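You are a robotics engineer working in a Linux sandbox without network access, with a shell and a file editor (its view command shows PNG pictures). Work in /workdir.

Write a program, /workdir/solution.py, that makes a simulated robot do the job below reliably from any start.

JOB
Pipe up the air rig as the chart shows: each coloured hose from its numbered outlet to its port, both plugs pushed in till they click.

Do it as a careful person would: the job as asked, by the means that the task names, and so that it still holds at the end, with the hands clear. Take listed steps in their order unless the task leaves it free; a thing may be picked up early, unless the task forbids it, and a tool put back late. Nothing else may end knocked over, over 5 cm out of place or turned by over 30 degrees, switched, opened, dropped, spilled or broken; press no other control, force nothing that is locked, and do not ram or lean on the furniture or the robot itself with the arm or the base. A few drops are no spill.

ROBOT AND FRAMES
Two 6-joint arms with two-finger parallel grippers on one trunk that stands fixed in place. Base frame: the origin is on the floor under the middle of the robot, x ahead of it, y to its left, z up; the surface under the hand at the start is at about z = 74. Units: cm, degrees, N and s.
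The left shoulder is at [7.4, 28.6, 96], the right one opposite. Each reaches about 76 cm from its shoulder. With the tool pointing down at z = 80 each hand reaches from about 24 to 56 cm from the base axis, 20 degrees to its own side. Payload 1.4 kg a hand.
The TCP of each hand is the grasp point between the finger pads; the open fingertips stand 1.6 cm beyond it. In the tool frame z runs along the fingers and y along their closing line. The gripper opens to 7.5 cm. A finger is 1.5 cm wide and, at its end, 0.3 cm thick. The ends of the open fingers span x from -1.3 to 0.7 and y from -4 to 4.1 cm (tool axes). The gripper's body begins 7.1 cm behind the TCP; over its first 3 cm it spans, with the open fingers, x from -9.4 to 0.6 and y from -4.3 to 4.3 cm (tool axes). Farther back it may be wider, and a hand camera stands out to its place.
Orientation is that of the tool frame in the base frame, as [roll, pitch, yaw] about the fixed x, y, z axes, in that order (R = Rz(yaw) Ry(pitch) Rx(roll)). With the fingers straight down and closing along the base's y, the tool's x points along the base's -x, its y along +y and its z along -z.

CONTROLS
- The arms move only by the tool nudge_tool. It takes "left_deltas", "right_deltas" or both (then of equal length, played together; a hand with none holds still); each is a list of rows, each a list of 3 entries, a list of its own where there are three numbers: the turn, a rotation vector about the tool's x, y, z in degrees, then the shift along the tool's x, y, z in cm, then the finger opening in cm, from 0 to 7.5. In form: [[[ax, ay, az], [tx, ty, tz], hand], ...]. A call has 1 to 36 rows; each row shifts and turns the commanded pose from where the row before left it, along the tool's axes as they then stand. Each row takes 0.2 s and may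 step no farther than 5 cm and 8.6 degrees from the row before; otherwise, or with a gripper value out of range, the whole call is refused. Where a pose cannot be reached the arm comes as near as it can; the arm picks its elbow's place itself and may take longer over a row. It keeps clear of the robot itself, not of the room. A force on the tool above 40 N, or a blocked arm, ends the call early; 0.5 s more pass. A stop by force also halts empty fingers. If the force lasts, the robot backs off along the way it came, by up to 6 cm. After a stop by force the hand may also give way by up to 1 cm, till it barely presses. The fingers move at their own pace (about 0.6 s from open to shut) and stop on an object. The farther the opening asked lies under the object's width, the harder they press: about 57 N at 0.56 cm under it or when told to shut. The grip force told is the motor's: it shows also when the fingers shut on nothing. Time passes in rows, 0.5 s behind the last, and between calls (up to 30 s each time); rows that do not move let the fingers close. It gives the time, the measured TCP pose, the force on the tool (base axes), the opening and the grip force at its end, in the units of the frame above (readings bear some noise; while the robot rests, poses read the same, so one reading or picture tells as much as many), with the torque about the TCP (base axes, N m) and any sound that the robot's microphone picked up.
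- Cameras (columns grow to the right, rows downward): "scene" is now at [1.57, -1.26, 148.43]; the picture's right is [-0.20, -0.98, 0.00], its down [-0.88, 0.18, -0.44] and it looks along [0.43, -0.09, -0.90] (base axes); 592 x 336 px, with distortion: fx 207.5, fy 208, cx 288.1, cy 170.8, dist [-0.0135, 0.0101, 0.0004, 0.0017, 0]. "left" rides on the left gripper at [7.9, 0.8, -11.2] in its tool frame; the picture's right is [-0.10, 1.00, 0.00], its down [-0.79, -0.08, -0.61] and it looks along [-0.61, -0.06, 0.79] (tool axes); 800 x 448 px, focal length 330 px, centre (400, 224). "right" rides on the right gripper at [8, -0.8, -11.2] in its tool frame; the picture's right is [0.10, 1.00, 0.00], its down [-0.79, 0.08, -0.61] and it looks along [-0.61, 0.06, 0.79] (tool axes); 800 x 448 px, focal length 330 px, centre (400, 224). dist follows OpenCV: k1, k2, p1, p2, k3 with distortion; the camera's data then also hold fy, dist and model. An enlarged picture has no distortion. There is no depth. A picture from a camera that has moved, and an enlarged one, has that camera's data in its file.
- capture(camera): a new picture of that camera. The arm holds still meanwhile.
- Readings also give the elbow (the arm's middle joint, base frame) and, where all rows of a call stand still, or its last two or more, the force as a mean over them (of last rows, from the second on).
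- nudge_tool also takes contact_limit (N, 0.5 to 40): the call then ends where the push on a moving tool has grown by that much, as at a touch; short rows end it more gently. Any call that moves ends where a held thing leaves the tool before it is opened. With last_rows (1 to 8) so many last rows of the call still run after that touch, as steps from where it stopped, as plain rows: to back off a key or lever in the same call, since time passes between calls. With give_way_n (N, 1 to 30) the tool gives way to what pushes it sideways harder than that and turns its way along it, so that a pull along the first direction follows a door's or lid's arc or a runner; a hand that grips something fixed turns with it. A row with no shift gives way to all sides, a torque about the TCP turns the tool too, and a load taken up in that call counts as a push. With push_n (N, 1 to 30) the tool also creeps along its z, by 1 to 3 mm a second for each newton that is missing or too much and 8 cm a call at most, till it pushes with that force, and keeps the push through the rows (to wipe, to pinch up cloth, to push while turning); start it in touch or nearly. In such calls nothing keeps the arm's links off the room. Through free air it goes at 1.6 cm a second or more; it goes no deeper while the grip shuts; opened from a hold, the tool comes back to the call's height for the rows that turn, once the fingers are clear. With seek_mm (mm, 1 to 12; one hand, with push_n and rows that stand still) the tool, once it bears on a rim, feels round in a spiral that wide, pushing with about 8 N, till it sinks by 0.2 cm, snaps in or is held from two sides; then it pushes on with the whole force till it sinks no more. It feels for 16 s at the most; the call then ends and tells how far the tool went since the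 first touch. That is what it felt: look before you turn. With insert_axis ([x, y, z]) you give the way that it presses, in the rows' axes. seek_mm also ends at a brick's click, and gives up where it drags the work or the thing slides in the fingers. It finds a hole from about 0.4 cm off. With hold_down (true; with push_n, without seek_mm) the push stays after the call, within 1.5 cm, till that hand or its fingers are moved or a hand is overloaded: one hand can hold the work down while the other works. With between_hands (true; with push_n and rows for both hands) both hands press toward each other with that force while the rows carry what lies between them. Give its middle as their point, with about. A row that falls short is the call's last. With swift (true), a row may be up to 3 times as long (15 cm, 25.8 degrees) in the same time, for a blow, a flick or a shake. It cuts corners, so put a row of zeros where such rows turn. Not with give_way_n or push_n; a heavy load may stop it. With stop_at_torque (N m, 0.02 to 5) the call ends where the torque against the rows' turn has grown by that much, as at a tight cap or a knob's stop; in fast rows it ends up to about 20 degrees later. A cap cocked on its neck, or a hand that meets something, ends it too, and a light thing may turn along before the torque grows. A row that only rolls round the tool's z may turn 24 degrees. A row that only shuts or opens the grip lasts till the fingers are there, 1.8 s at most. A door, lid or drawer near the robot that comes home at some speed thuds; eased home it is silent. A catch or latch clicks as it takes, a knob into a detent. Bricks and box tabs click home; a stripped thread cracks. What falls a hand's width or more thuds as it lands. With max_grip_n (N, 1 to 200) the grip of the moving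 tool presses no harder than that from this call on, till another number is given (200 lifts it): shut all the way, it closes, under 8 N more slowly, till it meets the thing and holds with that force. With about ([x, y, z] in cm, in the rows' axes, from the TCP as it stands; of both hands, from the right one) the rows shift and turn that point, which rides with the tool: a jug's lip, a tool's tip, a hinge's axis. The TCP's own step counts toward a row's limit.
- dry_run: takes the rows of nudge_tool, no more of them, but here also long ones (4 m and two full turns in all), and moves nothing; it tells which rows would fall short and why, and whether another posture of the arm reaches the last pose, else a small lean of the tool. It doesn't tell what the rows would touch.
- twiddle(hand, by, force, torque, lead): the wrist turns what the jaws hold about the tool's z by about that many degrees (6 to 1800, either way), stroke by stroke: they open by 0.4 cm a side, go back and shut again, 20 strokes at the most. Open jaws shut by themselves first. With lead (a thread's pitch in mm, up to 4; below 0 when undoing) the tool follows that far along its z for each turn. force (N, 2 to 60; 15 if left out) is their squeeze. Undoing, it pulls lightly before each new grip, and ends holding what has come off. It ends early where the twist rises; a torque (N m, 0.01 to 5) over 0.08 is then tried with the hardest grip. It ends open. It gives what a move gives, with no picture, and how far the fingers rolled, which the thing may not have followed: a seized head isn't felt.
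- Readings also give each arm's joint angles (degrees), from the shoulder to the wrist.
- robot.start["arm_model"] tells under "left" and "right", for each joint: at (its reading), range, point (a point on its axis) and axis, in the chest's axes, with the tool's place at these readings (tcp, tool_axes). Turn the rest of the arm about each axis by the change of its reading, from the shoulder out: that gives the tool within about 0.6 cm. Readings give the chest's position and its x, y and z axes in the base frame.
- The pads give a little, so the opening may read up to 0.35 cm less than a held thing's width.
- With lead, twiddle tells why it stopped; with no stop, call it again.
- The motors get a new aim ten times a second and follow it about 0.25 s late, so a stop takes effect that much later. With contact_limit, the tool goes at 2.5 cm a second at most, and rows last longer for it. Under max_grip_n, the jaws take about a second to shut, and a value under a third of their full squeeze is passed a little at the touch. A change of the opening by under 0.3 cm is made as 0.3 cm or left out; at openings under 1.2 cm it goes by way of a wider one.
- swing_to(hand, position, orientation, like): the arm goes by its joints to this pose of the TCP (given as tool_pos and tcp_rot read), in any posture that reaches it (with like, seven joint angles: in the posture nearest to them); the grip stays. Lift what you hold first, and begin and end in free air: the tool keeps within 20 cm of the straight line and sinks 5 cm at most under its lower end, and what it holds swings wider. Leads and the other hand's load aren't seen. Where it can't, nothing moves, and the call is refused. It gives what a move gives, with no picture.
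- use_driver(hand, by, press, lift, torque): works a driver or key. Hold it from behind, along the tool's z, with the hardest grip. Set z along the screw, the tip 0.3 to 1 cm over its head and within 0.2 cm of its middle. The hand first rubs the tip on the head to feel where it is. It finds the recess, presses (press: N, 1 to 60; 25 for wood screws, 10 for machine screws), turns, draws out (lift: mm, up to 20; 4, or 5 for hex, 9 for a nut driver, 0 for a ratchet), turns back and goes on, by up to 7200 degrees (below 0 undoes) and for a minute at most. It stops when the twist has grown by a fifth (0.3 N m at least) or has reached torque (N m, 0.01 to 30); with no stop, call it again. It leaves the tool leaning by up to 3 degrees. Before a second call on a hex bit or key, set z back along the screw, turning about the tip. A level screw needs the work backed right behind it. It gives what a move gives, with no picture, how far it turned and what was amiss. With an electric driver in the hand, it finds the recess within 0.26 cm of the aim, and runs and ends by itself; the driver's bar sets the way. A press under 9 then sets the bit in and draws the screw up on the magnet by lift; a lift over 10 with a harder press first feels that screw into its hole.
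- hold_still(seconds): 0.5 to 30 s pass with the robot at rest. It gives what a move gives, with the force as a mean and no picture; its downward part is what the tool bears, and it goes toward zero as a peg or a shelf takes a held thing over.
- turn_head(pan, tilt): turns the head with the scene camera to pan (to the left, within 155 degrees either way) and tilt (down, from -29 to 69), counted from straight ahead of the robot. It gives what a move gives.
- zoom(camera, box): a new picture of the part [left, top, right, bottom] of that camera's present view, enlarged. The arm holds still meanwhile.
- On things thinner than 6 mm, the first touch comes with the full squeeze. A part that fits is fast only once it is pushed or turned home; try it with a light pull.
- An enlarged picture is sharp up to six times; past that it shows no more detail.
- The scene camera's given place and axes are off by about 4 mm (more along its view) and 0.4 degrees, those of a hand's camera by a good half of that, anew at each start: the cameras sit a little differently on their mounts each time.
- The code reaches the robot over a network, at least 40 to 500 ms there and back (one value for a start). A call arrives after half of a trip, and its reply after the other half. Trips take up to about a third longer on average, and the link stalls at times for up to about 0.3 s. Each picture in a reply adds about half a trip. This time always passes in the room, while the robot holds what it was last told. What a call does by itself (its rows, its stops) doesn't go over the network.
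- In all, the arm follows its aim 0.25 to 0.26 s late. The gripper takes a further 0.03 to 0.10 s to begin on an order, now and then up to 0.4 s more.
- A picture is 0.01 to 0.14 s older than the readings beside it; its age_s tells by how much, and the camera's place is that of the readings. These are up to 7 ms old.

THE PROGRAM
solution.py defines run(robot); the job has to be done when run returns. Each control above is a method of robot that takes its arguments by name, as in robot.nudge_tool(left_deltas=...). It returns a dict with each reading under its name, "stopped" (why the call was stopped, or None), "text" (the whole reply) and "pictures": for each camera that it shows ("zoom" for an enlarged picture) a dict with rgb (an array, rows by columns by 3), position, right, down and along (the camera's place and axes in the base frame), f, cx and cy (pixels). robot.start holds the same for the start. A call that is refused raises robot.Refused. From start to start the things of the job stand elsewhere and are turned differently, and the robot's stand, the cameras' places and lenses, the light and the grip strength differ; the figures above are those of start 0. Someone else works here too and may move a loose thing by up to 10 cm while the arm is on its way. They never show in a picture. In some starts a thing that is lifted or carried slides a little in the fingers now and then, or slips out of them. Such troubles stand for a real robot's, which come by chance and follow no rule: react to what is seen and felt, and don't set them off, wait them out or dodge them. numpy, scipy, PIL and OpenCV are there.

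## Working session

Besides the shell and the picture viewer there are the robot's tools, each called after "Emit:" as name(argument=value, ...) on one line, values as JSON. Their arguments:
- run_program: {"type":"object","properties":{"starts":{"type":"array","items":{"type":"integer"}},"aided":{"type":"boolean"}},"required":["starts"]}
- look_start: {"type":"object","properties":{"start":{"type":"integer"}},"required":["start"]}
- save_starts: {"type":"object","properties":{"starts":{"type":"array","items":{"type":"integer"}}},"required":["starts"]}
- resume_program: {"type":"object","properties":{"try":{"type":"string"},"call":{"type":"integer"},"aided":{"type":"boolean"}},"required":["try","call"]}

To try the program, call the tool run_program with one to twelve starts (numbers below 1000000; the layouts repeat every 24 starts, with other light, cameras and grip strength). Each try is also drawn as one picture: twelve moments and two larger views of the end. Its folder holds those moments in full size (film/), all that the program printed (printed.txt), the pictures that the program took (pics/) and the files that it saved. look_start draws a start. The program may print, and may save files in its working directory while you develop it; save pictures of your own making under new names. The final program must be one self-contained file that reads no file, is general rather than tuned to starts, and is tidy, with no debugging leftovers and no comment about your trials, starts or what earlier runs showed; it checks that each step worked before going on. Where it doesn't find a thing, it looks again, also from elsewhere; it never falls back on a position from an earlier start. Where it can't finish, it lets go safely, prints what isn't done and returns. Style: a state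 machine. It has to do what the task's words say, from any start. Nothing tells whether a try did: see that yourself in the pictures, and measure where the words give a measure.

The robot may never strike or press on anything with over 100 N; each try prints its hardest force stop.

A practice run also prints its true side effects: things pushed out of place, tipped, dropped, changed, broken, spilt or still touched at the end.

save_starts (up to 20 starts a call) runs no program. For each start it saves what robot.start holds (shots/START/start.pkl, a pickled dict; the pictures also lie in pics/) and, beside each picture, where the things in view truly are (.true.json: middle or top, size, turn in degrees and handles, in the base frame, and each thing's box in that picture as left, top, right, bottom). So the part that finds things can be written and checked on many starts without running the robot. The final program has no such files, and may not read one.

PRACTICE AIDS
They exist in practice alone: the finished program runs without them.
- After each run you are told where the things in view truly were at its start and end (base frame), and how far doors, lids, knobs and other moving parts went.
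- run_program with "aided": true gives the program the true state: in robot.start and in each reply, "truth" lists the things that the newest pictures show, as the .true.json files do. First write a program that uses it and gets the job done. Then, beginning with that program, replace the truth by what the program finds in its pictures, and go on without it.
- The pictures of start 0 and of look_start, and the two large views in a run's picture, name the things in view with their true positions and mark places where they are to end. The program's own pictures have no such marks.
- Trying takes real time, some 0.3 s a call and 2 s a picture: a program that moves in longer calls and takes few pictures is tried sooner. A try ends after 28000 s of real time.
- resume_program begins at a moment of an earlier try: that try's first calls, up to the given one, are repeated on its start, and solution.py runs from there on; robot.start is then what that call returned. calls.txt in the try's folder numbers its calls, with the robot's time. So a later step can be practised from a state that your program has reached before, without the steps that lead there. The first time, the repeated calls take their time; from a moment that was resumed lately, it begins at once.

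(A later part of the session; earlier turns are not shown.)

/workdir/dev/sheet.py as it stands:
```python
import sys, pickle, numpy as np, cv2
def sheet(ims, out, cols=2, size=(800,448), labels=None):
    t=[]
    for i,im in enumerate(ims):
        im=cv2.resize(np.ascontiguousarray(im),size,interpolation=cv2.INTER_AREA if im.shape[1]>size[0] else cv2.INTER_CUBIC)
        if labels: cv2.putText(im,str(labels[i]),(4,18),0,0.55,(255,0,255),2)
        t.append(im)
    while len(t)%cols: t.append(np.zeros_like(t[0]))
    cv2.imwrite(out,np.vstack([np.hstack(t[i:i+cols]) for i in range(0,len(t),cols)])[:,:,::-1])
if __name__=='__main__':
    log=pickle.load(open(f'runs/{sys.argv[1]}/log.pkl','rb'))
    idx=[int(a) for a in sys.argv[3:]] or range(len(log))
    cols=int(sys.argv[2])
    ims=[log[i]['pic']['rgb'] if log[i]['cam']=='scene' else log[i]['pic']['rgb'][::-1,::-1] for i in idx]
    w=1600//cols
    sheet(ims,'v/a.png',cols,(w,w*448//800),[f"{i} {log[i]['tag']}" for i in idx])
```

```bash
cd /workdir && cat src/40_bench.py src/50_hand.py
```

```text
# ---------------------------------------------------------------- the bench

BARE, OTHER, UNSEEN = 5, 6, 7  # labels beside those of the five colours


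def box(xs, ys, zs):
    return np.array(list(itertools.product(xs, ys, zs)), float)


RIG_PARTS = [box((0, 6.6), (-28.8, 21.4), (-3.6, 2.9)), box((0.6, 6.6), (-29.2, 22.6), (2.9, 7.6))]  # rig axes


def gripper_parts(opening):
    """The corners of the gripper's convex parts, in tool axes."""
    parts = [box((-9.6, 0.7), (-4.6, 4.6), (-14.0, -6.6))]
    for side in (-1, 1):
        inner, tip, root = side * opening / 2, side * (opening / 2 + 0.35), side * (opening / 2 + 2.4)
        parts.append(np.vstack([box((-0.7, 0.4), (inner, tip), (1.6,)), box((0.9,), (inner, root), (-6.3,)),
                                box((-6.3,), (inner, root), (-4.7,))]))
        parts.append(box((-9.6, 0.9), (inner, root), (-7.5, -5.4)))
    return parts


def paint(canvas, view, corners, value, margin=0):
    """Fills the outline of a convex body in a picture."""
    if view.depth(corners).max() > 1:
        front, back = (corners[(view.depth(corners) > 1) == side] for side in (True, False))
        cuts = [a + (b - a) * (view.depth(a) - 1) / (view.depth(a) - view.depth(b)) for a in front for b in back]
        hull = cv2.convexHull(np.int32(np.round(view.project(np.vstack([front] + cuts)))))
        cv2.fillConvexPoly(canvas, hull, value)
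        if margin:
            cv2.polylines(canvas, [hull], True, value, 2 * margin)


def colour_labels(view):
    """Gives each pixel a label by its colour: a hose colour's index, BARE bench, or something OTHER."""
    colours = view.colours
    light = colours.max(axis=2)
    small = cv2.resize(light, None, fx=0.25, fy=0.25, interpolation=cv2.INTER_AREA)
    bench = cv2.morphologyEx(small, cv2.MORPH_CLOSE, cv2.getStructuringElement(cv2.MORPH_ELLIPSE, (17, 17)))
    bench = cv2.resize(cv2.blur(bench, (5, 5)), light.shape[::-1])
    labels = np.full(light.shape, OTHER, np.uint8)
    warmth = cv2.blur(colours[..., 0] - colours[..., 2], (5, 5)) / (light + 0.03)
    labels[(warmth > 0.04) & (light > 0.5 * bench)] = BARE
    labels[light < 0.42 * bench] = COLOURS.index("black")
    for colour, least in (("yellow", 0.4), ("green", 0.2), ("blue", 0.25), ("red", 0.3)):
        labels[tint(colours, colour) > least] = COLOURS.index(colour)
    return labels


def label_view(view, rig):
    """Labels a view's pixels, with UNSEEN for the robot, and notes which of them cannot show the bench."""
    labels = colour_labels(view)
    for part in gripper_parts(view.opening):
        paint(labels, view, view.tool[0] + part @ view.tool[1].T, UNSEEN, 5)
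    place, axes, _, joints = view.arm.other.links(view.arm.other.q)
    paint(labels, view, place + box((-10, 10), (-7, 7), (-22, 2.5)) @ axes.T, UNSEEN, 5)
    paint(labels, view, (joints[2:5, None] + box(*[(-5, 5)] * 3)).reshape(-1, 3), UNSEEN, 5)
    view.rig_labels = labels.copy()
    for part in RIG_PARTS:
        paint(labels, view, rig.point(part), UNSEEN, 2)
    rows, columns = np.indices(labels.shape)
    ground = view.on_level(np.dstack([columns, rows]), TABLE)
    local = rig.local(ground)
    behind = (local[..., 0] > 3) & (local[..., 1] > -27) & (local[..., 1] < 20)
    far = np.linalg.norm(ground - view.position, axis=2) > 65
    labels[behind | far | (local[..., 0] > 26) | (ground[..., 0] < 14)] = UNSEEN
    view.labels = labels


def plug_shown(views, rig, name, colour):
    """Whether the views show a plug of this colour in a socket; None where too few of them see that place."""
    points = rig.socket(name) + box((-2.5, -2.1, -1.7, -1.3), (-0.25, 0, 0.25), (0.3,)) @ rig.axes.T
    shares = []
    for view in views:
        pixels = view.project(points)
        if np.linalg.norm(points[0] - view.position) < 50 and view.holds(pixels, 2).all():
            labels = view.rig_labels[tuple(np.int32(np.round(pixels)).T[::-1])]
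            if (labels != UNSEEN).all():
                shares.append(np.mean(labels == COLOURS.index(colour)))
    return bool(np.median(shares) > 0.45) if len(shares) >= 2 else None


def likeness(view, labels, colour, places, headings):
    """How well the labels suit a plug lying at each of these poses, up to 1."""
    marks = [(-0.8, 0, 1), (0, 0, 1), (0.8, 0, 1), (-0.6, 0.4, 1), (-0.6, -0.4, 1), (0.6, 0.4, 1), (0.6, -0.4, 1),
             (-2.6, 0, 2), (-3.2, 0, 2), (2.7, 0, -2), (3.6, 0, -2), (-2.7, 0.9, -1), (-2.7, -0.9, -1),
             (0, 1.4, -1), (0, -1.4, -1)]
    along, beside, weight = np.array(marks).T
    ahead = level(headings).T if np.ndim(headings) == 0 else np.array([level(h) for h in headings])
    points = places[:, None] + along[:, None] * ahead[:, None] + beside[:, None] * np.cross(UP, ahead)[:, None]
    mask = cv2.GaussianBlur(np.float32(labels == COLOURS.index(colour)), (0, 0), 1.0)
    return view.sample(view.project(points), mask) @ weight / weight.clip(0).sum()


def spot_plugs(view, colour, hints=()):
    """The plugs of a colour that lie on the bench in a view, the likeliest first; hints are plugs seen before."""
    labels, height = view.labels, TABLE + SLEEVE_RADIUS
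    inside = cv2.distanceTransform(np.uint8(labels == COLOURS.index(colour)), cv2.DIST_L2, 5)
    pixels = np.argwhere((inside > 2.5) & (inside >= cv2.dilate(inside, np.ones((5, 5)))))[:, ::-1]
    places = view.on_level(pixels, height)
    widths = (2 * inside[pixels[:, 1], pixels[:, 0]] - 1) * view.depth(places) / view.f
    tried, plugs = [], [fit_plug([view], hint, [0.6, 0.5, 0, 0, 6]) for hint in hints]
    for k in np.argsort(-widths):
        if not 0.85 < widths[k] < 2.4 or len(tried) > 7 or any(np.linalg.norm(places[k] - p) < 1.3 for p in tried):
            continue
        tried.append(places[k])
        trials = box((-0.6, -0.3, 0, 0.3, 0.6), (-0.6, -0.3, 0, 0.3, 0.6), range(0, 360, 10))
        spots = places[k] + trials * [1, 1, 0]
        likes = likeness(view, labels, colour, spots, trials[:, 2])
        if likes.max() > 0.5:
            best = likes.argmax()
            guess = Plug(colour, spots[best], frame(trials[best, 2]))
            plugs.append(fit_plug([view], guess, [0.3, 0.2, 0, 0, 6], (0.15, 0.06), 80))
    plugs = sorted((plug for plug in plugs if plug.score > 0.3), key=lambda plug: -plug.score)
    return [p for k, p in enumerate(plugs) if all(np.linalg.norm(p.place - q.place) > 1.1 for q in plugs[:k])]


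def hide_plug(canvas, view, plug, value, margin=0.0):
    """Fills the outline of a plug in a picture, with a margin."""
    for corners, _ in PLUG_PARTS[1:]:
        paint(canvas, view, plug.place + corners @ plug.axes.T, value, int(round(margin * view.f / view.depth(plug.place))))


class Bench:
    """What some views show of the bench: the loose plugs, and a map of all that lies on it."""
    CELL = 0.25
    POINTS = np.dstack([*np.mgrid[14:86:CELL, -68:72:CELL], np.full((288, 560), TABLE + HOSE_RADIUS)])

    def __init__(self, rig, views, loose, filled, hints=()):
        """loose: how many plugs of each colour to look for; filled: the colour in each socket that is done."""
        self.rig = rig
        self.plugs = [plug for colour in loose for plug in self.gather(views, colour, filled, hints)[:loose[colour]]]
        self.map = np.full(self.POINTS.shape[:2], UNSEEN, np.uint8)
        best = np.zeros(self.map.shape)
        for view in views:
            labels = view.labels.copy()
            for plug in self.plugs:
                outline = np.zeros_like(labels)
                hide_plug(outline, view, plug, 1, 0.3)
                labels[(outline > 0) & np.isin(labels, [COLOURS.index(plug.colour), COLOURS.index("black"), OTHER])] = BARE
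            seen = cv2.remap(labels, np.float32(view.project(self.POINTS)), None, cv2.INTER_NEAREST, borderValue=UNSEEN)
            sharpness = (view.position[2] - TABLE) / ((self.POINTS - view.position) ** 2).sum(axis=2)
            better = (seen != UNSEEN) & (view.depth(self.POINTS) > 2) & (sharpness > best)
            self.map[better], best[better] = seen[better], sharpness[better]
        specks = cv2.morphologyEx(np.uint8(self.map == OTHER), cv2.MORPH_OPEN, np.ones((2, 2))) == 0
        self.map[(self.map == OTHER) & specks] = BARE
        self.local = rig.local(self.POINTS)
        self.fixed = np.zeros(self.map.shape, bool)  # under plugged plugs, and hoses on their way down from them
        for name, colour in filled.items():
            socket, tail = rig.socket(name), rig.socket(name) - 4 * rig.axes[:, 0]
            raised = (self.map == COLOURS.index(colour)) & self.near(tail, tail - 3 * rig.axes[:, 0], 3.5)
            self.fixed |= self.near(socket, tail, 1.5) | (cv2.dilate(np.uint8(raised), np.ones((7, 7))) > 0)

    def gather(self, views, colour, filled, hints):
        """The plugs of a colour that the views agree on, the surest first."""
        sockets = [self.rig.socket(name) - 1.8 * self.rig.axes[:, 0] for name in filled if filled[name] == colour]
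        found = []
        for view in views:
            for plug in spot_plugs(view, colour, hints):
                sight = unit(plug.place - view.position)
                if all(np.linalg.norm(np.cross(sight, place - view.position)) > 1.6 for place in sockets):
                    found.append((plug.score * (30 / np.linalg.norm(plug.place - view.position)) ** 0.5, plug))
        found.sort(key=lambda pair: -pair[0])
        ranked = []
        for weight, plug in found:
            if all(np.linalg.norm(plug.place - other.place) > 1.25 for _, other in ranked):
                support = sum(w for w, other in found if np.linalg.norm(plug.place - other.place) < 1.25)
                ranked.append((weight + 0.3 * support, plug))
        return [plug for weight, plug in sorted(ranked, key=lambda pair: -pair[0]) if weight > 0.45]

    def guess_hidden(self, loose, filled):
        """Adds a plug without a score where a hose runs out of sight before its plug is found."""
        for colour, count in loose.items():
            ends = [plug.point(-TAIL) for plug in self.plugs if plug.colour == colour]
            _, parts, stats, _ = cv2.connectedComponentsWithStats(np.uint8((self.map == COLOURS.index(colour)) & ~self.fixed))
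            own = (parts > 0) & (stats[parts, cv2.CC_STAT_AREA] >= 12)
            if len(ends) >= count or not own.any():
                continue
            ends += [self.rig.socket(name) - 8 * self.rig.axes[:, 0] for name in filled if filled[name] == colour]
            points = self.POINTS[own]
            if ends:
                length = self.trace(colour, points[np.linalg.norm(points - ends[0], axis=1).argmin()])[own]
                end = points[np.where(np.isfinite(length), length, -1).argmax()]
            else:
                end = points[self.local[own][:, 0].argmax()]
            heading = heading_of(end - points[np.linalg.norm(points - end, axis=1) < 3].mean(axis=0))
            self.plugs.append(Plug(colour, end + TAIL * level(heading), frame(heading)))

    def cells(self, points):
        index = np.round((points[..., :2] - self.POINTS[0, 0, :2]) / self.CELL).astype(int)
        index = np.clip(index, 0, np.array(self.map.shape) - 1)
        return index[..., 0], index[..., 1]

    def near(self, start, end, radius):
        """The cells within a radius of a stretch."""
        mask = np.zeros(self.map.shape, np.uint8)
        ends = [tuple(int(i) for i in self.cells(point)[::-1]) for point in (start, end)]
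        return cv2.line(mask, *ends, 1, max(1, int(2 * radius / self.CELL))) > 0

    def room(self, own=None, passed=None):
        """Each cell's distance from the nearest thing, below zero within one, leaving out one plug and some cells."""
        taken = self.map != BARE
        if passed is not None:
            taken &= ~passed
        for plug in self.plugs:
            if plug is not own:
                taken |= self.near(plug.point(-1.3), plug.point(1.1), 0.7) | self.near(plug.place, plug.point(2.8), 0.35)
        taken |= self.fixed
        outside, inside = (cv2.distanceTransform(np.uint8(mask), cv2.DIST_L2, 5) for mask in (~taken, taken))
        return np.where(taken, 0.5 - inside, outside - 0.5) * self.CELL

    def hose_at(self, plug):
        """The cells of a plug's own hose just behind it."""
        return (self.map == COLOURS.index(plug.colour)) & self.near(plug.place, plug.point(-6), 2.0)

    def trace(self, colour, start):
        """How far along a hose each of its cells lies from a point; it may pass under other things."""
        own = self.map == COLOURS.index(colour)
        passable = (cv2.dilate(np.uint8(own), np.ones((9, 9))) > 0) & (self.map != BARE)
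        passable = cv2.dilate(np.uint8(passable), np.ones((3, 3))) > 0
        front = self.near(start, start, 1.0)
        length = np.where(front, 0.0, np.inf)
        for step in range(1, int(46 / self.CELL)):
            kernel = cv2.getStructuringElement(cv2.MORPH_CROSS if step % 2 else cv2.MORPH_RECT, (3, 3))
            front = (cv2.dilate(np.uint8(front), kernel) > 0) & passable & np.isinf(length)
            length[front] = 1.0 + step * self.CELL
        return np.where(own, length, np.inf)

    def stretches(self, plug, length):
        """Straight bits of a plug's traced hose: place, heading toward the plug, and length from it.
        Where the hose crosses itself, they follow the branch that bends least."""
        found = [(plug.point(-TAIL), plug.heading, 0.0)]
        for along in np.arange(2.5, 30, 1.0):
            count, parts = cv2.connectedComponents(np.uint8(np.abs(length - along) < 1.3))
            last, bits = found[-1], []
            for part in range(1, count):
                points, lengths = self.POINTS[parts == part], length[parts == part]
                if len(points) < 10:
                    continue
                spread, ways = np.linalg.eigh(np.cov(points[:, :2].T))
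                if spread[0] < 0.3 ** 2 and spread[1] > 0.55 ** 2:
                    way = -ways[:, 1] * np.sign(np.cov(points[:, :2] @ ways[:, 1], lengths)[0, 1])
                    bits.append((points.mean(axis=0), heading_of(way), along))
            if bits:
                bit = min(bits, key=lambda bit: abs(wrap(bit[1] - last[1])))
                if abs(wrap(bit[1] - last[1])) < 20 + 12 * (along - last[2]):
                    found.append(bit)
        return found[1:]

    def stretch_at(self, colour, place, heading):
        """The place and heading of the bit of hose nearest to these, and its cells; None where there is none."""
        own = (self.map == COLOURS.index(colour)) & self.near(place - level(heading), place + level(heading), 1.5)
        if own.sum() < 10:
            return None
        parts = cv2.connectedComponents(np.uint8(own))[1]
        own = parts == parts[own][np.linalg.norm(self.POINTS[own] - place, axis=1).argmin()]
        points = self.POINTS[own]
        if len(points) < 10:
            return None
        way = np.linalg.eigh(np.cov(points.T))[1][:, 2]
        way *= np.sign(way @ level(heading))
        return points.mean(axis=0), heading_of(way), own


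# ---------------------------------------------------------------- handling

GRIP = np.array([-0.45, 0.0, 1.33])  # where the middle of a held sleeve lies, tool axes
FINGER_END = box((-0.7, 0.4), (0,), (1.55,))
PLUG_TILTS = (30.0, 35.0, 39.0)  # the hand leans so much on a plug that is to go in
HOSE_SQUEEZE = 4.0  # so lightly held, a hose slips before it pulls a plug out
TOUCH = -0.2  # aimed so low, the fingertips rest lightly on the bench
DROOP = 0.13  # a held plug's tip is aimed so much above the middle of a socket
CARRY = TABLE + 9.5
DRAG = TABLE + 5.5  # a hose is drawn along at this height
NEAR_EDGE = -27.0  # nothing is laid down farther in front of the rig
LANE = -8.0  # the hand crosses the bench at least this far in front of the rig
KEEP_OUT = RIG_PARTS + [box((12, 40), (-26, 32), (-4, 30))]  # with the chart, rig axes
HAND_ZOOM = (290, 140, 510, 263)  # the part of a picture with the held plug and the socket ahead of it


def grip_pose(place, heading, tilt, gap=0.0):
    """The pose in which the fingers stand on both sides of a place, with a gap above the bench."""
    axes = hand_axes(heading, tilt)
    x, y, _ = place - axes @ GRIP
    return np.array([x, y, TABLE + gap - (FINGER_END @ axes[2]).min()]), axes


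def shifted(pose, by):
    return pose[0] + by, pose[1]


def hand_points(opening):
    """Points all over the gripper and its camera, tool axes."""
    parts = gripper_parts(opening) + [box((0, 9.8), (-3, 3), (-15, -9.8))]
    shares = np.linspace(0, 1, 7)[:, None]
    return np.vstack([a + shares * (b - a) for part in parts for a, b in itertools.combinations(part, 2)])


HAND_POINTS = hand_points(2.6)


def hand_fits(rig, pose, margin=0.3):
    """Whether the hand in this pose is clear of the rig, the chart and the robot's stand."""
    points = pose[0] + HAND_POINTS @ pose[1].T
    local = rig.local(points)
    for part in KEEP_OUT:
        if ((local > part.min(axis=0) - margin) & (local < part.max(axis=0) + margin)).all(axis=1).any():
            return False
    return not ((points[:, 0] < 15.7 + 2 * margin) & (points[:, 2] < 92)).any()


def can_take(arm, rig, place, heading, tilt):
    pose = grip_pose(place, heading, tilt)
    return arm.reaches(pose) and hand_fits(rig, pose)


def straddle(bench, room, place, heading, radius):
    """How the fingertips best come down on both sides of a thing: their middle, their opening and their clearance."""
    gaps, half = np.arange(0.85, -0.2, -0.1), 0.17
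    sides = []
    for side in (1, -1):
        marks = box((-1.3, -0.5, 0.3), side * (radius + gaps + half), (0,)) @ frame(heading).T
        clear = np.minimum(room[bench.cells(place + marks)].reshape(3, -1).min(axis=0) - half, gaps)
        sides.append((radius + gaps[clear.argmax()], clear.max()))
    (left, right), clearances = np.transpose(sides)
    return place + (left - right) / 2 * level(heading + 90), max(left + right, 1.3), clearances.min()


def within_reach(arm, pose):
    """This pose, or the nearest one toward the shoulder that the arm reaches."""
    inward = unit((arm.chain.points[0] - pose[0]) * [1, 1, 0])
    for step in range(20):
        if arm.reaches(shifted(pose, step * inward), elbow=20):
            return shifted(pose, step * inward)
    raise Trouble("a pose is out of reach")


def route(arm, rig, start, end, height=None):
    """The poses from one to another: up, back to the lane in front of the rig, along it, in and down."""
    legs = []
    for place, axes in (start, end):
        depth = rig.local(place)[0]
        high = np.array([place[0], place[1], max(place[2], height or (CARRY if depth < -1 else CARRY + 4.5))])
        legs.append([within_reach(arm, (spot, axes)) for spot in (high, high - max(depth - LANE, 0) * rig.axes[:, 0])])
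    poses = [start] + legs[0] + legs[1][::-1] + [end]
    return [b for a, b in zip(poses, poses[1:])
            if b is end or np.linalg.norm(a[0] - b[0]) > 0.3 or not np.allclose(a[1], b[1])]


def placing(held, place, axes):
    """The tool's pose that brings a held plug (given in tool axes) to a place, with these axes."""
    tool = axes @ held.axes.T
    return place - tool @ held.place, tool


def fit_held(view, held):
    """The pose of the plug between the fingers, in tool axes. One picture hardly tells
    how far off the plug is, so its sleeve is taken to be as high in the fingers as before."""
    place, tool = view.tool
    guess = Plug(held.colour, place + tool @ held.place, tool @ held.axes)
    plug = fit_plug([view], guess, [0.4, 0.05, 0.03, 3.0, 0.8])
    return Plug(held.colour, (plug.place - place) @ tool, tool.T @ plug.axes, plug.score)


def find_hole(view, rig, name, held):
    """The middle of a socket as this view places it, seen between the fingers and over the held plug."""
    cell, half, reach = 0.02, 1.1, 0.6
    shown = np.ones(view.rgb.shape[:2], np.float32)
    for part in gripper_parts(view.opening - 0.1):
        paint(shown, view, view.tool[0] + part @ view.tool[1].T, 0, 3)
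    hide_plug(shown, view, Plug(held.colour, view.tool[0] + view.tool[1] @ held.place, view.tool[1] @ held.axes), 0, 0.1)
    patch, shown = rig.face_patch(view, name, half + reach, cell), rig.face_patch(view, name, half + reach, cell, shown)
    if patch is None:
        return None, 0.0
    radius = np.hypot(*np.mgrid[-55:56, -55:56]) * cell
    layers = [(patch.mean(axis=2), np.interp(radius, [0.33, 0.39, 0.47], [0, 0.7, 1]), radius < 0.7),
              (blueness(patch), np.interp(radius, [0.72, 0.78, 0.97, 1.03], [0, 1, 1, 0]), (radius > 0.5) & (radius < half))]
    score = 0
    for picture, pattern, window in layers:
        def total(a, b):
            return cv2.matchTemplate(np.float32(shown * a), np.float32(window * b), cv2.TM_CCORR)
        count, of_picture, of_pattern = total(1, 1) + 1, total(picture, 1), total(1, pattern)
        spread = (total(picture ** 2, 1) - of_picture ** 2 / count) * (total(1, pattern ** 2) - of_pattern ** 2 / count)
        score += (total(picture, pattern) - of_picture * of_pattern / count) / np.sqrt(np.maximum(spread, 1.0)) / 2
    peak = peak_of(score)
    if peak is None:
        return None, 0.0
    left, up = (peak - (len(score) - 1) / 2) * cell
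    return rig.point([0, left + rig.SOCKETS[name], up]), score.max()
```

```bash
cd /workdir && cat src/60_plan.py dev/hook.py; ls runs | tail -30; ls dev
```

```text
# ---------------------------------------------------------------- planning

BAND = 3.2  # a plug this near to the side of a socket would end under that socket's hose
SPACING = 5.5  # between plugs that are laid aside
SPAN = 28.0  # a plug may lie this far from the socket of its hose's other end
TACTICS = ((False, 0.3), (False, -0.3), (True, 0.2), (False, -1.0), (True, -0.2))  # by the hose or not; least clearance

Grasp = namedtuple("Grasp", "place heading tilt opening by_hose")
Move = namedtuple("Move", "arm plug grasp socket spot")  # into a socket, or to a place and heading on the bench


def socket_pose(rig, name):
    """The hand's pose on a plug that is in a socket."""
    return grip_pose(rig.socket(name) - 1.8 * rig.axes[:, 0], rig.place[2], PLUG_TILTS[0], Rig.HEIGHT - TABLE - 0.5)


def arms_for(rig, name):
    """The arms that reach a socket, the nearer one first."""
    arms = sorted(rig.arms.values(), key=lambda arm: np.linalg.norm(arm.chain.points[0] - rig.socket(name)))
    return [arm for arm in arms if arm.reaches(socket_pose(rig, name))] or arms[:1]


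class Planner:
    """Chooses the next move so that no plugged hose comes to lie over a loose plug."""

    def __init__(self, rig, bench, chart, filled, failures):
        self.rig, self.bench, self.chart, self.failures = rig, bench, chart, failures
        self.arms = list(rig.arms.values())
        self.across = {plug: rig.local(plug.place)[1] for plug in bench.plugs}
        self.open = {colour: [name for name in names if name not in filled] for colour, names in chart.items()}
        self.open = {colour: names for colour, names in self.open.items() if names}

    def next_move(self):
        for colour in dict.fromkeys(order[0] for order in sorted(itertools.permutations(self.open), key=self.effort)):
            blockers = self.blockers(colour)
            move = self.lay_aside(blockers) if blockers else self.connect(colour)
            if move:
                return move
        return next(filter(None, map(self.connect, self.open)), None)

    def band(self, colours):
        """From where to where across the bench these hoses are still to lie."""
        offsets = [Rig.SOCKETS[name] for colour in colours for name in self.open[colour]]
        return min(offsets) - BAND, max(offsets) + BAND

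    def blockers(self, colour):
        """The plugs of other loose hoses where this hose is to lie."""
        low, high = self.band([colour])
        return [plug for plug in self.bench.plugs
                if plug.colour != colour and low + 0.5 < self.across[plug] < high - 0.5 and self.in_front(plug)]

    def in_front(self, plug):
        return self.rig.local(plug.place)[0] < 0

    def way_aside(self, colour):
        """The side (1 for left) and the distance of the edge beyond which a hose is in no other's way."""
        low, high = self.band([other for other in self.open if other != colour])
        middle = np.mean([self.across[plug] for plug in self.bench.plugs if plug.colour == colour])
        return (1, high) if middle > (low + high) / 2 else (-1, -low)

    def effort(self, order):
        """Ranks an order of the hoses: one that is begun comes first, and little has to be laid aside."""
        blockers = {plug for k, colour in enumerate(order) for plug in self.blockers(colour) if plug.colour in order[k:]}
        total = 0.0
        for plug in blockers:
            side, edge = self.way_aside(plug.colour)
            total += 5 + edge - side * self.across[plug]
        return len(self.open[order[0]]), round(total), [-self.band([colour])[0] for colour in order]

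    def lay_aside(self, blockers):
        """Moves a hose that is in the way outward, and those beyond it as far as need be, the outermost plug first."""
        for colour in dict.fromkeys(plug.colour for plug in blockers):
            side, edge = self.way_aside(colour)
            inner = min(side * self.across[plug] for plug in self.bench.plugs if plug.colour == colour)
            plugs = [plug for plug in self.bench.plugs if side * self.across[plug] >= inner and self.in_front(plug)
                     and self.way_aside(plug.colour)[0] == side]
            goals, goal = [], edge + 0.5
            for plug in sorted(plugs, key=lambda plug: side * self.across[plug]):
                if side * self.across[plug] < goal - 1.5:
                    goals.append((plug, goal))
                goal = max(goal, side * self.across[plug]) + SPACING
            for plug, goal in reversed(goals):
                wish, allowed = self.rig.point([-8, side * goal, 0]), side * self.bench.local[..., 1] > goal - 0.5
                for tactic in TACTICS:
                    move = self.shift(plug, self.arms, wish, allowed, *tactic)
                    if move:
                        return move
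        return None

    def awkwardness(self, plug, name):
        """Ranks the ways to begin a hose: the plug that is left behind should stay well to its own side of the socket."""
        others = [self.across[other] for other in self.bench.plugs if other.colour == plug.colour and other is not plug]
        gap = (Rig.SOCKETS[name] - others[0]) * np.sign(self.across[plug] - others[0]) if others else 0.0
        return (abs(gap - 12) if gap > 5.5 else 60 - gap) + 0.2 * np.linalg.norm(plug.place - self.rig.socket(name))

    def connect(self, colour):
        """The next move of a hose toward its sockets."""
        pairs = itertools.product([plug for plug in self.bench.plugs if plug.colour == colour], self.open[colour])
        pairs = sorted(pairs, key=lambda pair: self.awkwardness(*pair))
        pairs = [pair for k, pair in enumerate(pairs) if all(pair[0] is not plug for plug, _ in pairs[:k])]
        for (by_hose, least), (plug, name) in itertools.product(TACTICS, pairs):
            socket, arms = self.rig.socket(name), arms_for(self.rig, name)
            arms.sort(key=lambda arm: np.linalg.norm(arm.chain.points[0] - (plug.place + socket) / 2))
            grasps = [] if by_hose else list(self.plug_grasps(plug, [(0, tilt) for tilt in PLUG_TILTS], least))
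            for arm, grasp in itertools.product(arms, grasps):
                if can_take(arm, self.rig, *grasp[:3]):
                    return Move(arm, plug, grasp, name, None)
            apart = np.linalg.norm(self.bench.POINTS - plug.place, axis=2)
            if by_hose:
                move = self.shift(plug, arms, plug.point(-9), apart > 5, by_hose, least)
            else:
                alone = len(self.open[colour]) == 1
                move = self.shift(plug, arms, socket - 12 * self.rig.axes[:, 0] if alone else plug.place, apart > 2, by_hose, least)
            if move:
                return move
        return None

    def failed(self, place):
        return sum(np.linalg.norm((place - other)[:2]) < 1.2 for other in self.failures)

    def plug_grasps(self, plug, leans, least):
        """Grasps of a plug's sleeve with at least so much clearance, for each (turn against the plug, tilt) of the hand."""
        if plug.score > 0 and self.failed(plug.place) < 2:
            room = self.bench.room(plug, self.bench.hose_at(plug))
            for swing, tilt in leans:
                _, opening, clearance = straddle(self.bench, room, plug.place, plug.heading + swing, SLEEVE_RADIUS)
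                if clearance > least:
                    yield Grasp(plug.place, plug.heading + swing, tilt, opening, False)

    def hose_grasps(self, plug, length, least):
        """Grasps of a plug's traced hose with at least so much clearance, those nearest to the plug first."""
        for place, heading, along in self.bench.stretches(plug, length):
            room = self.bench.room(passed=self.bench.near(place - 2 * level(heading), place + 2 * level(heading), 0.55))
            for swing in (0, 180):
                _, opening, clearance = straddle(self.bench, room, place, heading + swing, HOSE_RADIUS + 0.15)
                if clearance > least and not self.failed(place):
                    yield Grasp(place, heading + swing, 15.0, opening, True)

    def shift(self, plug, takers, wish, allowed, by_hose, least):
        """A move that lays a plug near a wished place, where one of these arms can take it to plug it in."""
        length = self.bench.trace(plug.colour, plug.point(-TAIL))
        grasps = (self.hose_grasps(plug, length, least) if by_hose
                  else self.plug_grasps(plug, itertools.product((0, 180), (*PLUG_TILTS, 10)), least))
        spots = self.spots(plug, self.bench.room(plug, self.bench.hose_at(plug) | (length < 20)), takers, wish, allowed,
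                           4.0 if by_hose else 2.0)
        arms = sorted(self.arms, key=lambda arm: np.linalg.norm(arm.chain.points[0] - plug.place))
        for grasp in grasps:
            for arm in (arm for arm in arms if can_take(arm, self.rig, *grasp[:3])):
                spots, untried = itertools.tee(spots)
                for place, heading in itertools.islice(untried, 400):
                    swing = heading - plug.heading
                    spot = place + frame(swing) @ (grasp.place - plug.place), grasp.heading + swing
                    if self.rig.local(spot[0])[0] > NEAR_EDGE and can_take(arm, self.rig, *spot, grasp.tilt):
                        return Move(arm, plug, grasp, None, spot)
        return None

    def spots(self, plug, room, takers, wish, allowed, slack):
        """Free places and headings, the best first, where one of these arms could take a plug that is a bit off."""
        bench = self.bench
        allowed = allowed & (room > 1.2) & (bench.local[..., 0] < -4 - slack)
        for name in set(self.chart[plug.colour]) - set(self.open[plug.colour]):
            allowed = allowed & bench.near(self.rig.socket(name), self.rig.socket(name), SPAN)
        for other in bench.plugs:
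            if other.colour == plug.colour and other is not plug:
                allowed = allowed & ~bench.near(other.place, other.point(-6), SPACING - 1)
        places = bench.POINTS[::4, ::4][allowed[::4, ::4]]
        reach = np.min([np.linalg.norm((places - arm.chain.points[0])[:, :2], axis=1) for arm in takers], axis=0)
        places = places[reach < 62 - slack]
        options = []
        for heading in range(-75, 76, 15):
            sides = np.min([room[bench.cells(places + along * level(heading))] for along in (-1.3, 0.3)], axis=0)
            ends = np.min([room[bench.cells(places + along * level(heading))] for along in (-3, 2.8)], axis=0)
            cost = np.linalg.norm((places - wish)[:, :2], axis=1) + abs(wrap(heading - plug.heading)) / 15 + abs(heading) / 20
            cost += 8 * np.maximum(3.3 - sides, 0) + 4 * np.maximum(2.0 - ends, 0)
            options += [(cost[k], k, heading) for k in np.flatnonzero((sides > 2.0) & (ends > 0.6))]
        for _, k, heading in sorted(options)[:2500]:
            for arm in takers:
                outward = unit((places[k] - arm.chain.points[0]) * [1, 1, 0])
                if all(can_take(arm, self.rig, places[k] + slack * outward, heading + swing, PLUG_TILTS[0]) for swing in (-12, 12)):
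                    yield places[k], heading
                    break

# ---- dev hook
import pickle, time as _time, builtins as _b, traceback as _tb
np.set_printoptions(precision=2, suppress=True, linewidth=200)
LOG = []; DBG = open('dbg.txt', 'w'); BRIEF = []
def print(*a): _b.print(*a, file=DBG, flush=True)
class _Robot:
    def __init__(s, robot):
        s._r = robot; s.start = robot.start; s.Refused = robot.Refused; s.n = 0; s.truth = {}; s.t = 0
    def __getattr__(s, name):
        f = getattr(s._r, name)
        def g(**k):
            try: r = f(**k)
            except s.Refused as e: print('  REFUSED', name, str(e)[:200]); raise
            s.n += 1; s.t = r.get('t', s.t)
            if r.get('truth') is not None: s.truth = r['truth']
            odd = [l for l in r['text'].split('\n') if ('heard' in l and 'snap' not in l) or 'short' in l]
            if odd or (r.get('stopped') and 'blocked' not in r['stopped']): print('  TEXT', s.n, TAG[0], name, str(odd)[:200], (r.get('stopped') or '')[:110])
            return r
        return g
_look = Arm.look
def look(s, box=None):
    v = _look(s, box); j = JOB[0]
    LOG.append(dict(n=s.robot.n, side=s.side, box=box, reply={k: x for k, x in s.reply.items() if k not in ('pictures', 'truth', 'text', 'arm_model')},
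                    truth=s.robot.truth, offset=s.offset.copy(), mount=s.mount.copy(), base=s.base.copy(), gains=s.gains.copy(), q=s.q.copy(), tag=TAG[0], rig=j.rig.place, held=j.held and (j.held.colour, j.held.place, j.held.axes), socket=j.move and j.move.socket, filled=dict(j.filled), qs={k: a.q.copy() for k, a in j.arms.items()}, k=len(MAPS), failures=list(j.failures)))
    if TAG[0] == 'survey': VIEWS.append(v); del VIEWS[:-8]
    return v
Arm.look = look
TAG = ['']; VIEWS = []; Job.MOST_ROUNDS = 34
PAL=np.array([(0,100,255),(255,0,0),(255,220,0),(0,0,0),(0,170,0),(220,220,200),(255,0,255),(120,120,120)],np.uint8)
def draw_bench(b,move=None,k=2):
    im=cv2.resize(PAL[b.map],None,fx=k,fy=k,interpolation=cv2.INTER_NEAREST)
    P=lambda p:tuple(int((i+.5)*k) for i in b.cells(p)[::-1])
    m=cv2.resize(np.uint8(b.fixed),None,fx=k,fy=k,interpolation=cv2.INTER_NEAREST)>0; im[m]=im[m]*0.8
    for p in b.plugs: cv2.arrowedLine(im,P(p.point(-2)),P(p.point(3)),[int(c) for c in PAL[COLOURS.index(p.colour)]] if p.score else (255,128,0),6,tipLength=.3)
    for n in Rig.SOCKETS: cv2.circle(im,P(b.rig.socket(n)),3,(0,255,255),-1)
    if move:
        cv2.circle(im,P(move.grasp.place),10,(200,0,200),2)
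        cv2.line(im,P(move.grasp.place),P(b.rig.socket(move.socket) if move.socket else move.spot[0]),(200,0,200),1)
        if move.spot: cv2.arrowedLine(im,P(move.spot[0]),P(move.spot[0]+3*level(move.spot[1])),(200,0,200),3)
    return im
MAPS = []
def _wrap(name):
    f = getattr(Job, name)
    def g(s):
        TAG[0] = name; t0 = _time.process_time()
        if name in ('put_back', 'withdraw', 'retake', 'recover'): print('  >', name, s.robot.n); BRIEF.append(name[0].upper())
        r = f(s)
        if name == 'find_rig': print('rig', s.rig.place, len(s.rig.fingertips), [a.mount for a in s.arms.values()])
        if name == 'read_chart': print('chart', s.robot.n, s.chart)
        if name == 'survey' and VIEWS:
            odd = [(n, plug_shown(VIEWS[-8:], s.rig, n, c)) for c, ns in s.chart.items() for n in ns]
            odd = [o for o in odd if o[1] != (o[0] in s.clicked)]
            if odd: print('  SHOWN', odd)
        if name == 'check': BRIEF.append('+' if s.move.socket in s.filled else '?')
        if name == 'lay': BRIEF.append('h' if s.move.grasp.by_hose else 'l')
        if name == 'choose':
            m = s.move; G = m and m.grasp
            print('#%d call %d t %.0f n=%d cpu %.1f' % (len(MAPS), s.robot.n, s.robot.t, sum(p.score > 0 for p in s.bench.plugs), _time.process_time() - t0), m and '%s %s %s h%.0f t%.0f o%.1f %s -> %s' % (m.arm.side, m.plug.colour, G.place[:2], G.heading, G.tilt, G.opening, 'HOSE' * G.by_hose, m.socket or (m.spot[0][:2], round(m.spot[1]))))
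            MAPS.append(0); cv2.imwrite('map%02d.png' % (len(MAPS) - 1), draw_bench(s.bench, m)[::-1, ::-1, ::-1])
        if name == 'align' and s.hole is not None:
            print('  held', s.held.place, 'pitch %.1f score %.2f' % (np.degrees(np.arcsin((hand_axes(0, s.move.grasp.tilt) @ s.held.axes)[2, 0])), s.held.score), 'hole', (s.hole - s.rig.socket(s.move.socket))[1:], 'tip', s.tip())
        return r
    setattr(Job, name, g)
for _n in ('find_rig', 'read_chart', 'survey', 'choose', 'take_plug', 'take_hose', 'draw_clear', 'lay', 'put_back', 'let_go', 'carry', 'align', 'push', 'seat', 'check', 'withdraw', 'retake', 'recover', 'finish'): _wrap(_n)
JOB = []; PLAYS = []
_play = Arm.play
def play(s, commands, opening=None, still=2, via=(), **k):
    q0 = s.q.copy(); r = _play(s, commands, opening, still, via, **k); j = JOB[0]
    PLAYS.append(dict(n=s.robot.n, side=s.side, tag=TAG[0], k=len(MAPS), q0=q0, cmd=commands[-1] if len(commands) else None, q=s.q.copy(), stop=r, offset=s.offset, base=s.base, mount=s.mount,
        reply={k: x for k, x in s.reply.items() if k.startswith(s.side)}, snap='snap' in s.reply['text'], held=j.held and (j.held.place, j.held.axes), hole=j.hole))
    return r
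Arm.play = play
_settle = Arm.settle
def settle(s, pose, point=np.zeros(3), within=0.08, tries=5):
    e = _settle(s, pose, point, within, tries)
    if tries == 2 and TAG[0] != 'lay': print('  settled %.2f' % e, s.pose[0] + s.pose[1] @ point - pose[0] - pose[1] @ point)
    return e
Arm.settle = settle
_press, _shove = Job.press, Job.shove
def press(s, force, rows, still=3):
    r = _press(s, force, rows, still); a = s.move.arm; PLAYS[-1]['force'] = force
    if force > 2: _b.print('    F', force, s.tip(), a.force, 'STOP' * bool(a.reply['stopped']), 'SNAP' * r, file=DBG, end='' if force > 5 else '\n')
    return r
def shove(s, force, rows):
    r = _shove(s, force, rows); print('    ->', s.tip()); return r
Job.press, Job.shove = press, shove
_stroke = Job.stroke
def stroke(s, depth, force=0.0):
    m = _stroke(s, depth, force); PLAYS[-1]['force'] = force
    if force: print('    poke', s.tries, s.tip(), 'lead', s.lead); BRIEF.append('.' * (s.tries > 0))
    return m
Job.stroke = stroke
_init = Job.__init__
def _i(s, r): _init(s, r); JOB.append(s)
Job.__init__ = _i
_run = run
def run(robot):
    r = _Robot(robot)
    try: _run(r)
    except Exception: print(_tb.format_exc()); _b.print('CRASH', _tb.format_exc()[-300:])
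    finally:
        pickle.dump(dict(start={k: x for k, x in robot.start.items() if k != 'pictures'}, log=LOG, plays=PLAYS), open('log.pkl', 'wb'))
        _b.print('calls', r.n, 't', r.t, 'cpu', round(_time.process_time(), 1), ''.join(BRIEF), len(JOB[0].clicked)); DBG.close()
020_start2
021_start0
021_start2
021_start5
022_start0
022_start13
022_start15
022_start2
023_start0
023_start13
023_start15
023_start2
023_start5
023_start8
024_start0
024_start2
024_start5
025_start1
026_start0
026_start13
026_start5
026_start8
027_start1
027_start11
027_start3
027_start4
027_start6
027_start7
027_start8
027_start9
b.sh
ba0.pkl
base.py
exp_fric.py
exp_geo.py
exp_scene.py
exp_survey.py
fric.py
fric2.py
geo1.py
geo2.py
geo3.py
hook.py
lay.py
load.py
maps.py
obs.pkl
reach.py
sheet.py
sight.pkl
t_cal.py
t_cal2.py
t_ch0.py
t_ch1.py
t_ch2.py
t_depth.py
t_fit.py
t_fric.py
t_geom.py
t_grip.py
t_held.py
t_hov.py
t_m2.py
t_model.py
t_obs.py
t_pl.py
t_plan.py
t_plug.py
t_seat.py
t_second.py
t_spot.py
t_tip.py
```

```bash
cd /workdir && cat dev/t_depth.py; python dev/t_depth.py 027_start4 027_start9 027_start8 2>&1 | cut -c1-250; ls runs/027_start4 | head -50; cat runs/027_start4/printed.txt
```

```text
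import pickle,sys,numpy as np
for run in sys.argv[1:]:
    d=pickle.load(open(f'/workdir/runs/{run}/log.pkl','rb')); H={}
    for l in d['log']:
        for t in l['truth'] or []:
            if 'plug' in t['name'] and abs(t['centre'][2]-77.6)<0.15 and l['tag'] in('survey','take_plug','take_hose'):
                H.setdefault((t['name'].split()[0],round(t['centre'][1])),{})[l['k']]=round(t['centre'][0]%5,2)
    for k,v in H.items():
        if min(v.values())<2.3: print(run,k,v)
027_start4 ('green', -2) {15: 2.2}
027_start9 ('yellow', 1) {10: 2.4, 11: 2.4, 12: 2.4, 15: 2.2, 16: 2.2}
027_start9 ('yellow', 0) {12: 2.2, 13: 2.2, 14: 2.2, 15: 2.2}
calls.txt
dbg.txt
film
film.png
log.pkl
map00.png
map01.png
map02.png
map03.png
map04.png
map05.png
map06.png
map07.png
map08.png
map09.png
map10.png
map11.png
map12.png
map13.png
map14.png
pics
printed.txt
solution.py
calls 642 t 1297.8 cpu 33.8 ll+++++.+h+l..++h.+ 10
```

```bash
cd /workdir && cut -c1-200 runs/027_start4/dbg.txt | tail -60
```

```text
#7 call 316 t 629 n=5 cpu 0.0 left black [39.43 24.45] h48 t30 o3.0  -> CLAMP SHUT
  settled 0.22 [-0.09  0.02  0.2 ]
  held [-0.27 -0.01  1.25] pitch -3.2 score 0.34 hole [-0.12  0.27] tip [-1.92  0.33 -0.55]
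    poke 0 [0.31 0.25 0.05] lead [-0.24  0.23]
    F 12 [0.56 0.25 0.09] [-6.8 -6.8  1.6]      -> [0.37 0.42 0.03]
  held [-0.08 -0.04  1.01] pitch -3.8 score 0.30 hole [-0.11  0.26] tip [-1.7  -0.32  0.  ]
    poke 1 [ 0.28 -0.07  0.07] lead [-0.49  0.31]
    F 12 [ 1.16 -0.04  0.22] [ -1.9 -11.6  -2. ]      -> [0.96 0.13 0.12]
    F 21 [ 2.   -0.01  0.14] [-30.7  12.    0.7]  SNAP    -> [1.57 0.15 0.05]
    -> [ 1.23 -0.17  0.08]
The black plug has clicked into CLAMP SHUT
#8 call 360 t 722 n=4 cpu 0.5 left yellow [51.64 36.58] h-37 t15 o2.5 HOSE -> (array([35.34, 45.03]), -25)
  settled 0.11 [0.05 0.01 0.1 ]
#9 call 395 t 792 n=4 cpu 0.0 left yellow [41.34 40.27] h-35 t30 o3.0  -> 3
  settled 0.23 [0.14 0.02 0.18]
  held [-0.17 -0.03  1.21] pitch 0.5 score 0.49 hole [-0.08  0.01] tip [-2.07  0.2  -0.08]
    poke 0 [ 0.32 -0.01  0.17] lead [-0.18  0.21]
    F 12 [ 1.07 -0.13  0.24] [-10.   -0.6   0.7]      -> [0.85 0.03 0.17]
    F 21 [ 1.92 -0.13  0.31] [-30.    6.6  -0.8]  SNAP    -> [1.48 0.14 0.15]
    -> [ 1.32 -0.11  0.13]
The yellow plug has clicked into 3
#10 call 434 t 872 n=3 cpu 0.1 left yellow [41.68 31.68] h46 t30 o3.0  -> (array([ 39., -12.]), 0)
  settled 0.20 [ 0.06 -0.03  0.19]
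#11 call 468 t 939 n=3 cpu 0.0 right yellow [ 38.66 -11.54] h-57 t30 o3.0  -> SWING OVER
  settled 0.35 [0.08 0.14 0.31]
  held [-0.48  0.02  1.38] pitch -3.2 score 0.50 hole [-0.02 -0.1 ] tip [-1.78 -0.01 -0.19]
    poke 0 [ 0.4  -0.09  0.45] lead [-0.01  0.22]
    F 12 [ 0.71 -0.05  0.59] [-21.9  -5.3   6.3]      -> [ 0.38 -0.14  0.39]
  held [-0.37 -0.01  1.18] pitch -2.9 score 0.48 hole [-0.02 -0.11] tip [-1.54  0.04 -0.23]
    poke 1 [ 0.21 -0.04 -0.15] lead [ 0.08 -0.1 ]
    F 12 [ 0.51 -0.09  0.12] [-14.   -1.4  -2.6]      -> [ 0.18 -0.17 -0.14]
  held [-0.28 -0.03  1.08] pitch -3.3 score 0.47 hole [-0.02 -0.12] tip [-1.63  0.13  0.02]
    poke 2 [ 0.36 -0.1   0.2 ] lead [0.12 0.18]
    F 12 [ 1.16 -0.1   0.37] [-19.   -4.1   0.6]      -> [ 0.91 -0.21  0.17]
    F 21 [ 1.96 -0.16  0.53] [-28.7  -4.8   1.5]  SNAP    -> [ 1.51 -0.3   0.18]
    -> [1.35 0.03 0.13]
The yellow plug has clicked into SWING OVER
#12 call 517 t 1043 n=2 cpu 0.1 right green [ 42.35 -28.36] h-34 t30 o3.0  -> SWING HOME
  settled 0.23 [0.14 0.01 0.19]
  held [-0.16 -0.02  1.21] pitch -0.7 score 0.34 hole [-0.05 -0.12] tip [-2.   -0.06  0.01]
    poke 0 [ 0.21 -0.05  0.17] lead [0.07 0.18]
    F 12 [1.   0.05 0.34] [-16.3  -2.    1.9]      -> [ 0.7  -0.04  0.17]
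    F 21 [ 1.48 -0.02  0.3 ] [-1.4  1.6  0.4] STOP SNAP    -> [ 1.29 -0.06  0.14]
    -> [1.21 0.03 0.13]
The green plug has clicked into SWING HOME
#13 call 559 t 1128 n=1 cpu 0.2 right green [ 38.43 -16.08] h-38 t15 o2.5 HOSE -> (array([29.27, -6.72]), -43)
  settled 0.20 [0.02 0.1  0.17]
#14 call 592 t 1191 n=1 cpu 0.0 right green [38.64 -5.76] h9 t30 o1.9  -> 5
  settled 0.55 [0.36 0.29 0.31]
  held [ 0.39 -0.02  0.87] pitch -1.6 score 0.42 hole [0.02 0.01] tip [-3.03  0.04 -0.42]
    poke 0 [-0.06 -0.6   0.1 ] lead [-0.05  0.48]
    F 12 [ 0.27 -0.85  0.15] [-11.4  -1.7   4.8]      -> [-0.06 -0.87  0.01]
  held [ 0.35 -0.01  0.94] pitch -1.8 score 0.41 hole [ 0.04 -0.02] tip [-1.96  0.22  0.14]
    poke 1 [0.14 0.06 0.19] lead [0.55 0.51]
    F 12 [0.77 0.05 0.16] [-0.1  0.1  0.9] STOP     -> [0.74 0.06 0.13]
    F 21 [ 1.73 -0.26  0.36] [-28.4  -6.3   0.1]      -> [ 1.33 -0.21  0.14]
    F 23 [ 1.85 -0.29  0.38] [-33.3 -10.4   0.4]  SNAP    -> [ 1.34 -0.21  0.15]
    -> [1.04 0.21 0.07]
The green plug has clicked into 5
All hoses are plugged in.
```

```bash
cd /workdir && cut -c1-220 runs/027_start9/dbg.txt | sed -n '/#8 /,$p' | head -90; grep -h "heard" runs/*/dbg.txt | cut -c1-200 | sed 's/TEXT [0-9]*//' | sort | uniq -c | sort -rn | head
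```

```text
#8 call 411 t 862 n=5 cpu 0.0 right black [43.64 21.09] h44 t35 o3.0  -> CLAMP SHUT
  settled 0.47 [-0.05 -0.06  0.46]
  held [0.25 0.02 0.88] pitch 0.4 score 0.34 hole [-0.04 -0.07] tip [-2.55  0.08  0.03]
    poke 0 [ 0.06 -0.06  0.24] lead [-0.03  0.19]
    F 12 [0.74 0.01 0.38] [-9.1 -0.5  2.6]      -> [ 0.52 -0.08  0.21]
    F 21 [ 1.16 -0.02  0.33] [ 0.3  1.1 -0.7] STOP SNAP    -> [ 1.03 -0.07  0.2 ]
    -> [0.95 0.15 0.21]
The black plug has clicked into CLAMP SHUT
#9 call 453 t 948 n=4 cpu 0.1 left yellow [61.6 31. ] h-6 t39 o3.0  -> 3
  settled 0.33 [-0.01  0.07  0.32]
  held [-0.31 -0.06  1.36] pitch 7.1 score 0.34 hole [-0.01  0.03] tip [-1.84  0.16 -0.  ]
    poke 0 [ 0.21 -0.01  0.3 ] lead [-0.27  0.39]
    F 12 [0.48 0.01 0.44] [-2.8 -8.5  2. ]      -> [0.21 0.16 0.31]
  held [-0.08 -0.03  1.18] pitch 0.7 score 0.42 hole [-0.02  0.11] tip [-1.87 -0.03 -0.4 ]
    poke 1 [-0.1   0.04  0.01] lead [-0.26  0.21]
    F 12 [-0.13  0.06  0.02] [-0.7 -0.4 -0.3] STOP     -> [-0.19  0.06 -0.03]
  held [-0.25 -0.03  1.43] pitch 1.2 score 0.44 hole [-0.02  0.08] tip [-1.5  -0.09  0.13]
    poke 2 [ 0.37 -0.1   0.17] lead [-0.3   0.34]
    F 12 [ 1.21 -0.02  0.31] [-8.3 -2.9  0. ]      -> [0.99 0.08 0.15]
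    F 21 [ 2.04 -0.06  0.34] [-29.2   9.2   0.1]  SNAP    -> [1.65 0.19 0.14]
    -> [ 1.39 -0.21  0.13]
The yellow plug has clicked into 3
#10 call 503 t 1056 n=3 cpu 0.4 left yellow [49.65 23.81] h31 t39 o3.0  -> (array([ 41., -18.]), 0)
  settled 0.26 [ 0.04 -0.03  0.26]
#11 call 538 t 1128 n=2 cpu 0.1 right yellow [41.68 -1.62] h23 t15 o2.5 HOSE -> (array([ 44.95, -19.66]), -19)
  settled 0.29 [0.08 0.12 0.25]
#12 call 571 t 1193 n=3 cpu 0.0 right yellow [38.63 -9.65] h-12 t30 o2.6  -> SWING OVER
Trouble: the plug is not where it was
  > recover 575
#13 call 596 t 1240 n=3 cpu 0.1 left yellow [ 21.27 -10.9 ] h-166 t35 o1.5  -> (array([ 41., -20.]), -60)
Trouble: a pose is out of reach
  > recover 599
#14 call 620 t 1290 n=2 cpu 1.4 left yellow [ 25.44 -10.31] h-173 t15 o2.5 HOSE -> (array([28.83, -9.92]), -412)
  settled 0.49 [-0.01  0.05  0.49]
#15 call 653 t 1363 n=3 cpu 0.1 left yellow [21.02 -8.8 ] h-152 t39 o1.4  -> (array([ 41., -20.]), -60)
  settled 0.05 [ 0.03 -0.02 -0.03]
Trouble: a pose is out of reach
  > recover 662
Trouble: a pose is out of reach
  > recover 664
Trouble: a pose is out of reach
  > recover 666
Trouble: a pose is out of reach
  > recover 668
Trouble: a pose is out of reach
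  > recover 670
Trouble: a pose is out of reach
  > recover 672
Trouble: a pose is out of reach
  > recover 674
Trouble: a pose is out of reach
  > recover 676
Trouble: a pose is out of reach
  > recover 678
Trouble: a pose is out of reach
  > recover 680
Trouble: a pose is out of reach
  > recover 682
Trouble: a pose is out of reach
  > recover 684
Trouble: a pose is out of reach
  > recover 686
Trouble: a pose is out of reach
  > recover 688
Trouble: a pose is out of reach
  > recover 690
Trouble: a pose is out of reach
  > recover 692
Trouble: a pose is out of reach
  > recover 694
Trouble: a pose is out of reach
  > recover 696
Trouble: a pose is out of reach
  > recover 698
Trouble: a pose is out of reach
  > recover 700
Trouble: a pose is out of reach
  > recover 702
Trouble: a pose is out of reach
  > recover 704
Trouble: a pose is out of reach
  > recover 706
Not done: no plug has clicked into 5, SWING OVER, SWING HOME
      1    lay nudge_tool ['heard: pop'] 
```

```bash
cd /workdir/dev && cat maps.py; python maps.py 027_start9 9,10,11,12,13,15
```

```text
import sys,glob,cv2
from sheet import sheet
run=sys.argv[1]; fs=sorted(glob.glob(f'/workdir/runs/{run}/map*.png'))
idx=[int(a) for a in sys.argv[2:]] or list(range(len(fs)))
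cols=2 if len(idx)<=4 else 3 if len(idx)<=9 else 4
w=1600//cols
sheet([cv2.imread(fs[i])[110:570,60:1000,::-1] for i in idx],'/workdir/v/a.png',cols,(w,w*460//940),idx)Traceback (most recent call last):
  File "/workdir/dev/maps.py", line 4, in <module>
    idx=[int(a) for a in sys.argv[2:]] or list(range(len(fs)))
         ~~~^^^
ValueError: invalid literal for int() with base 10: '9,10,11,12,13,15'
```

```bash
cd /workdir/dev && python maps.py 027_start9 9 10 11 12 13 15
```

```text
(no output)
```

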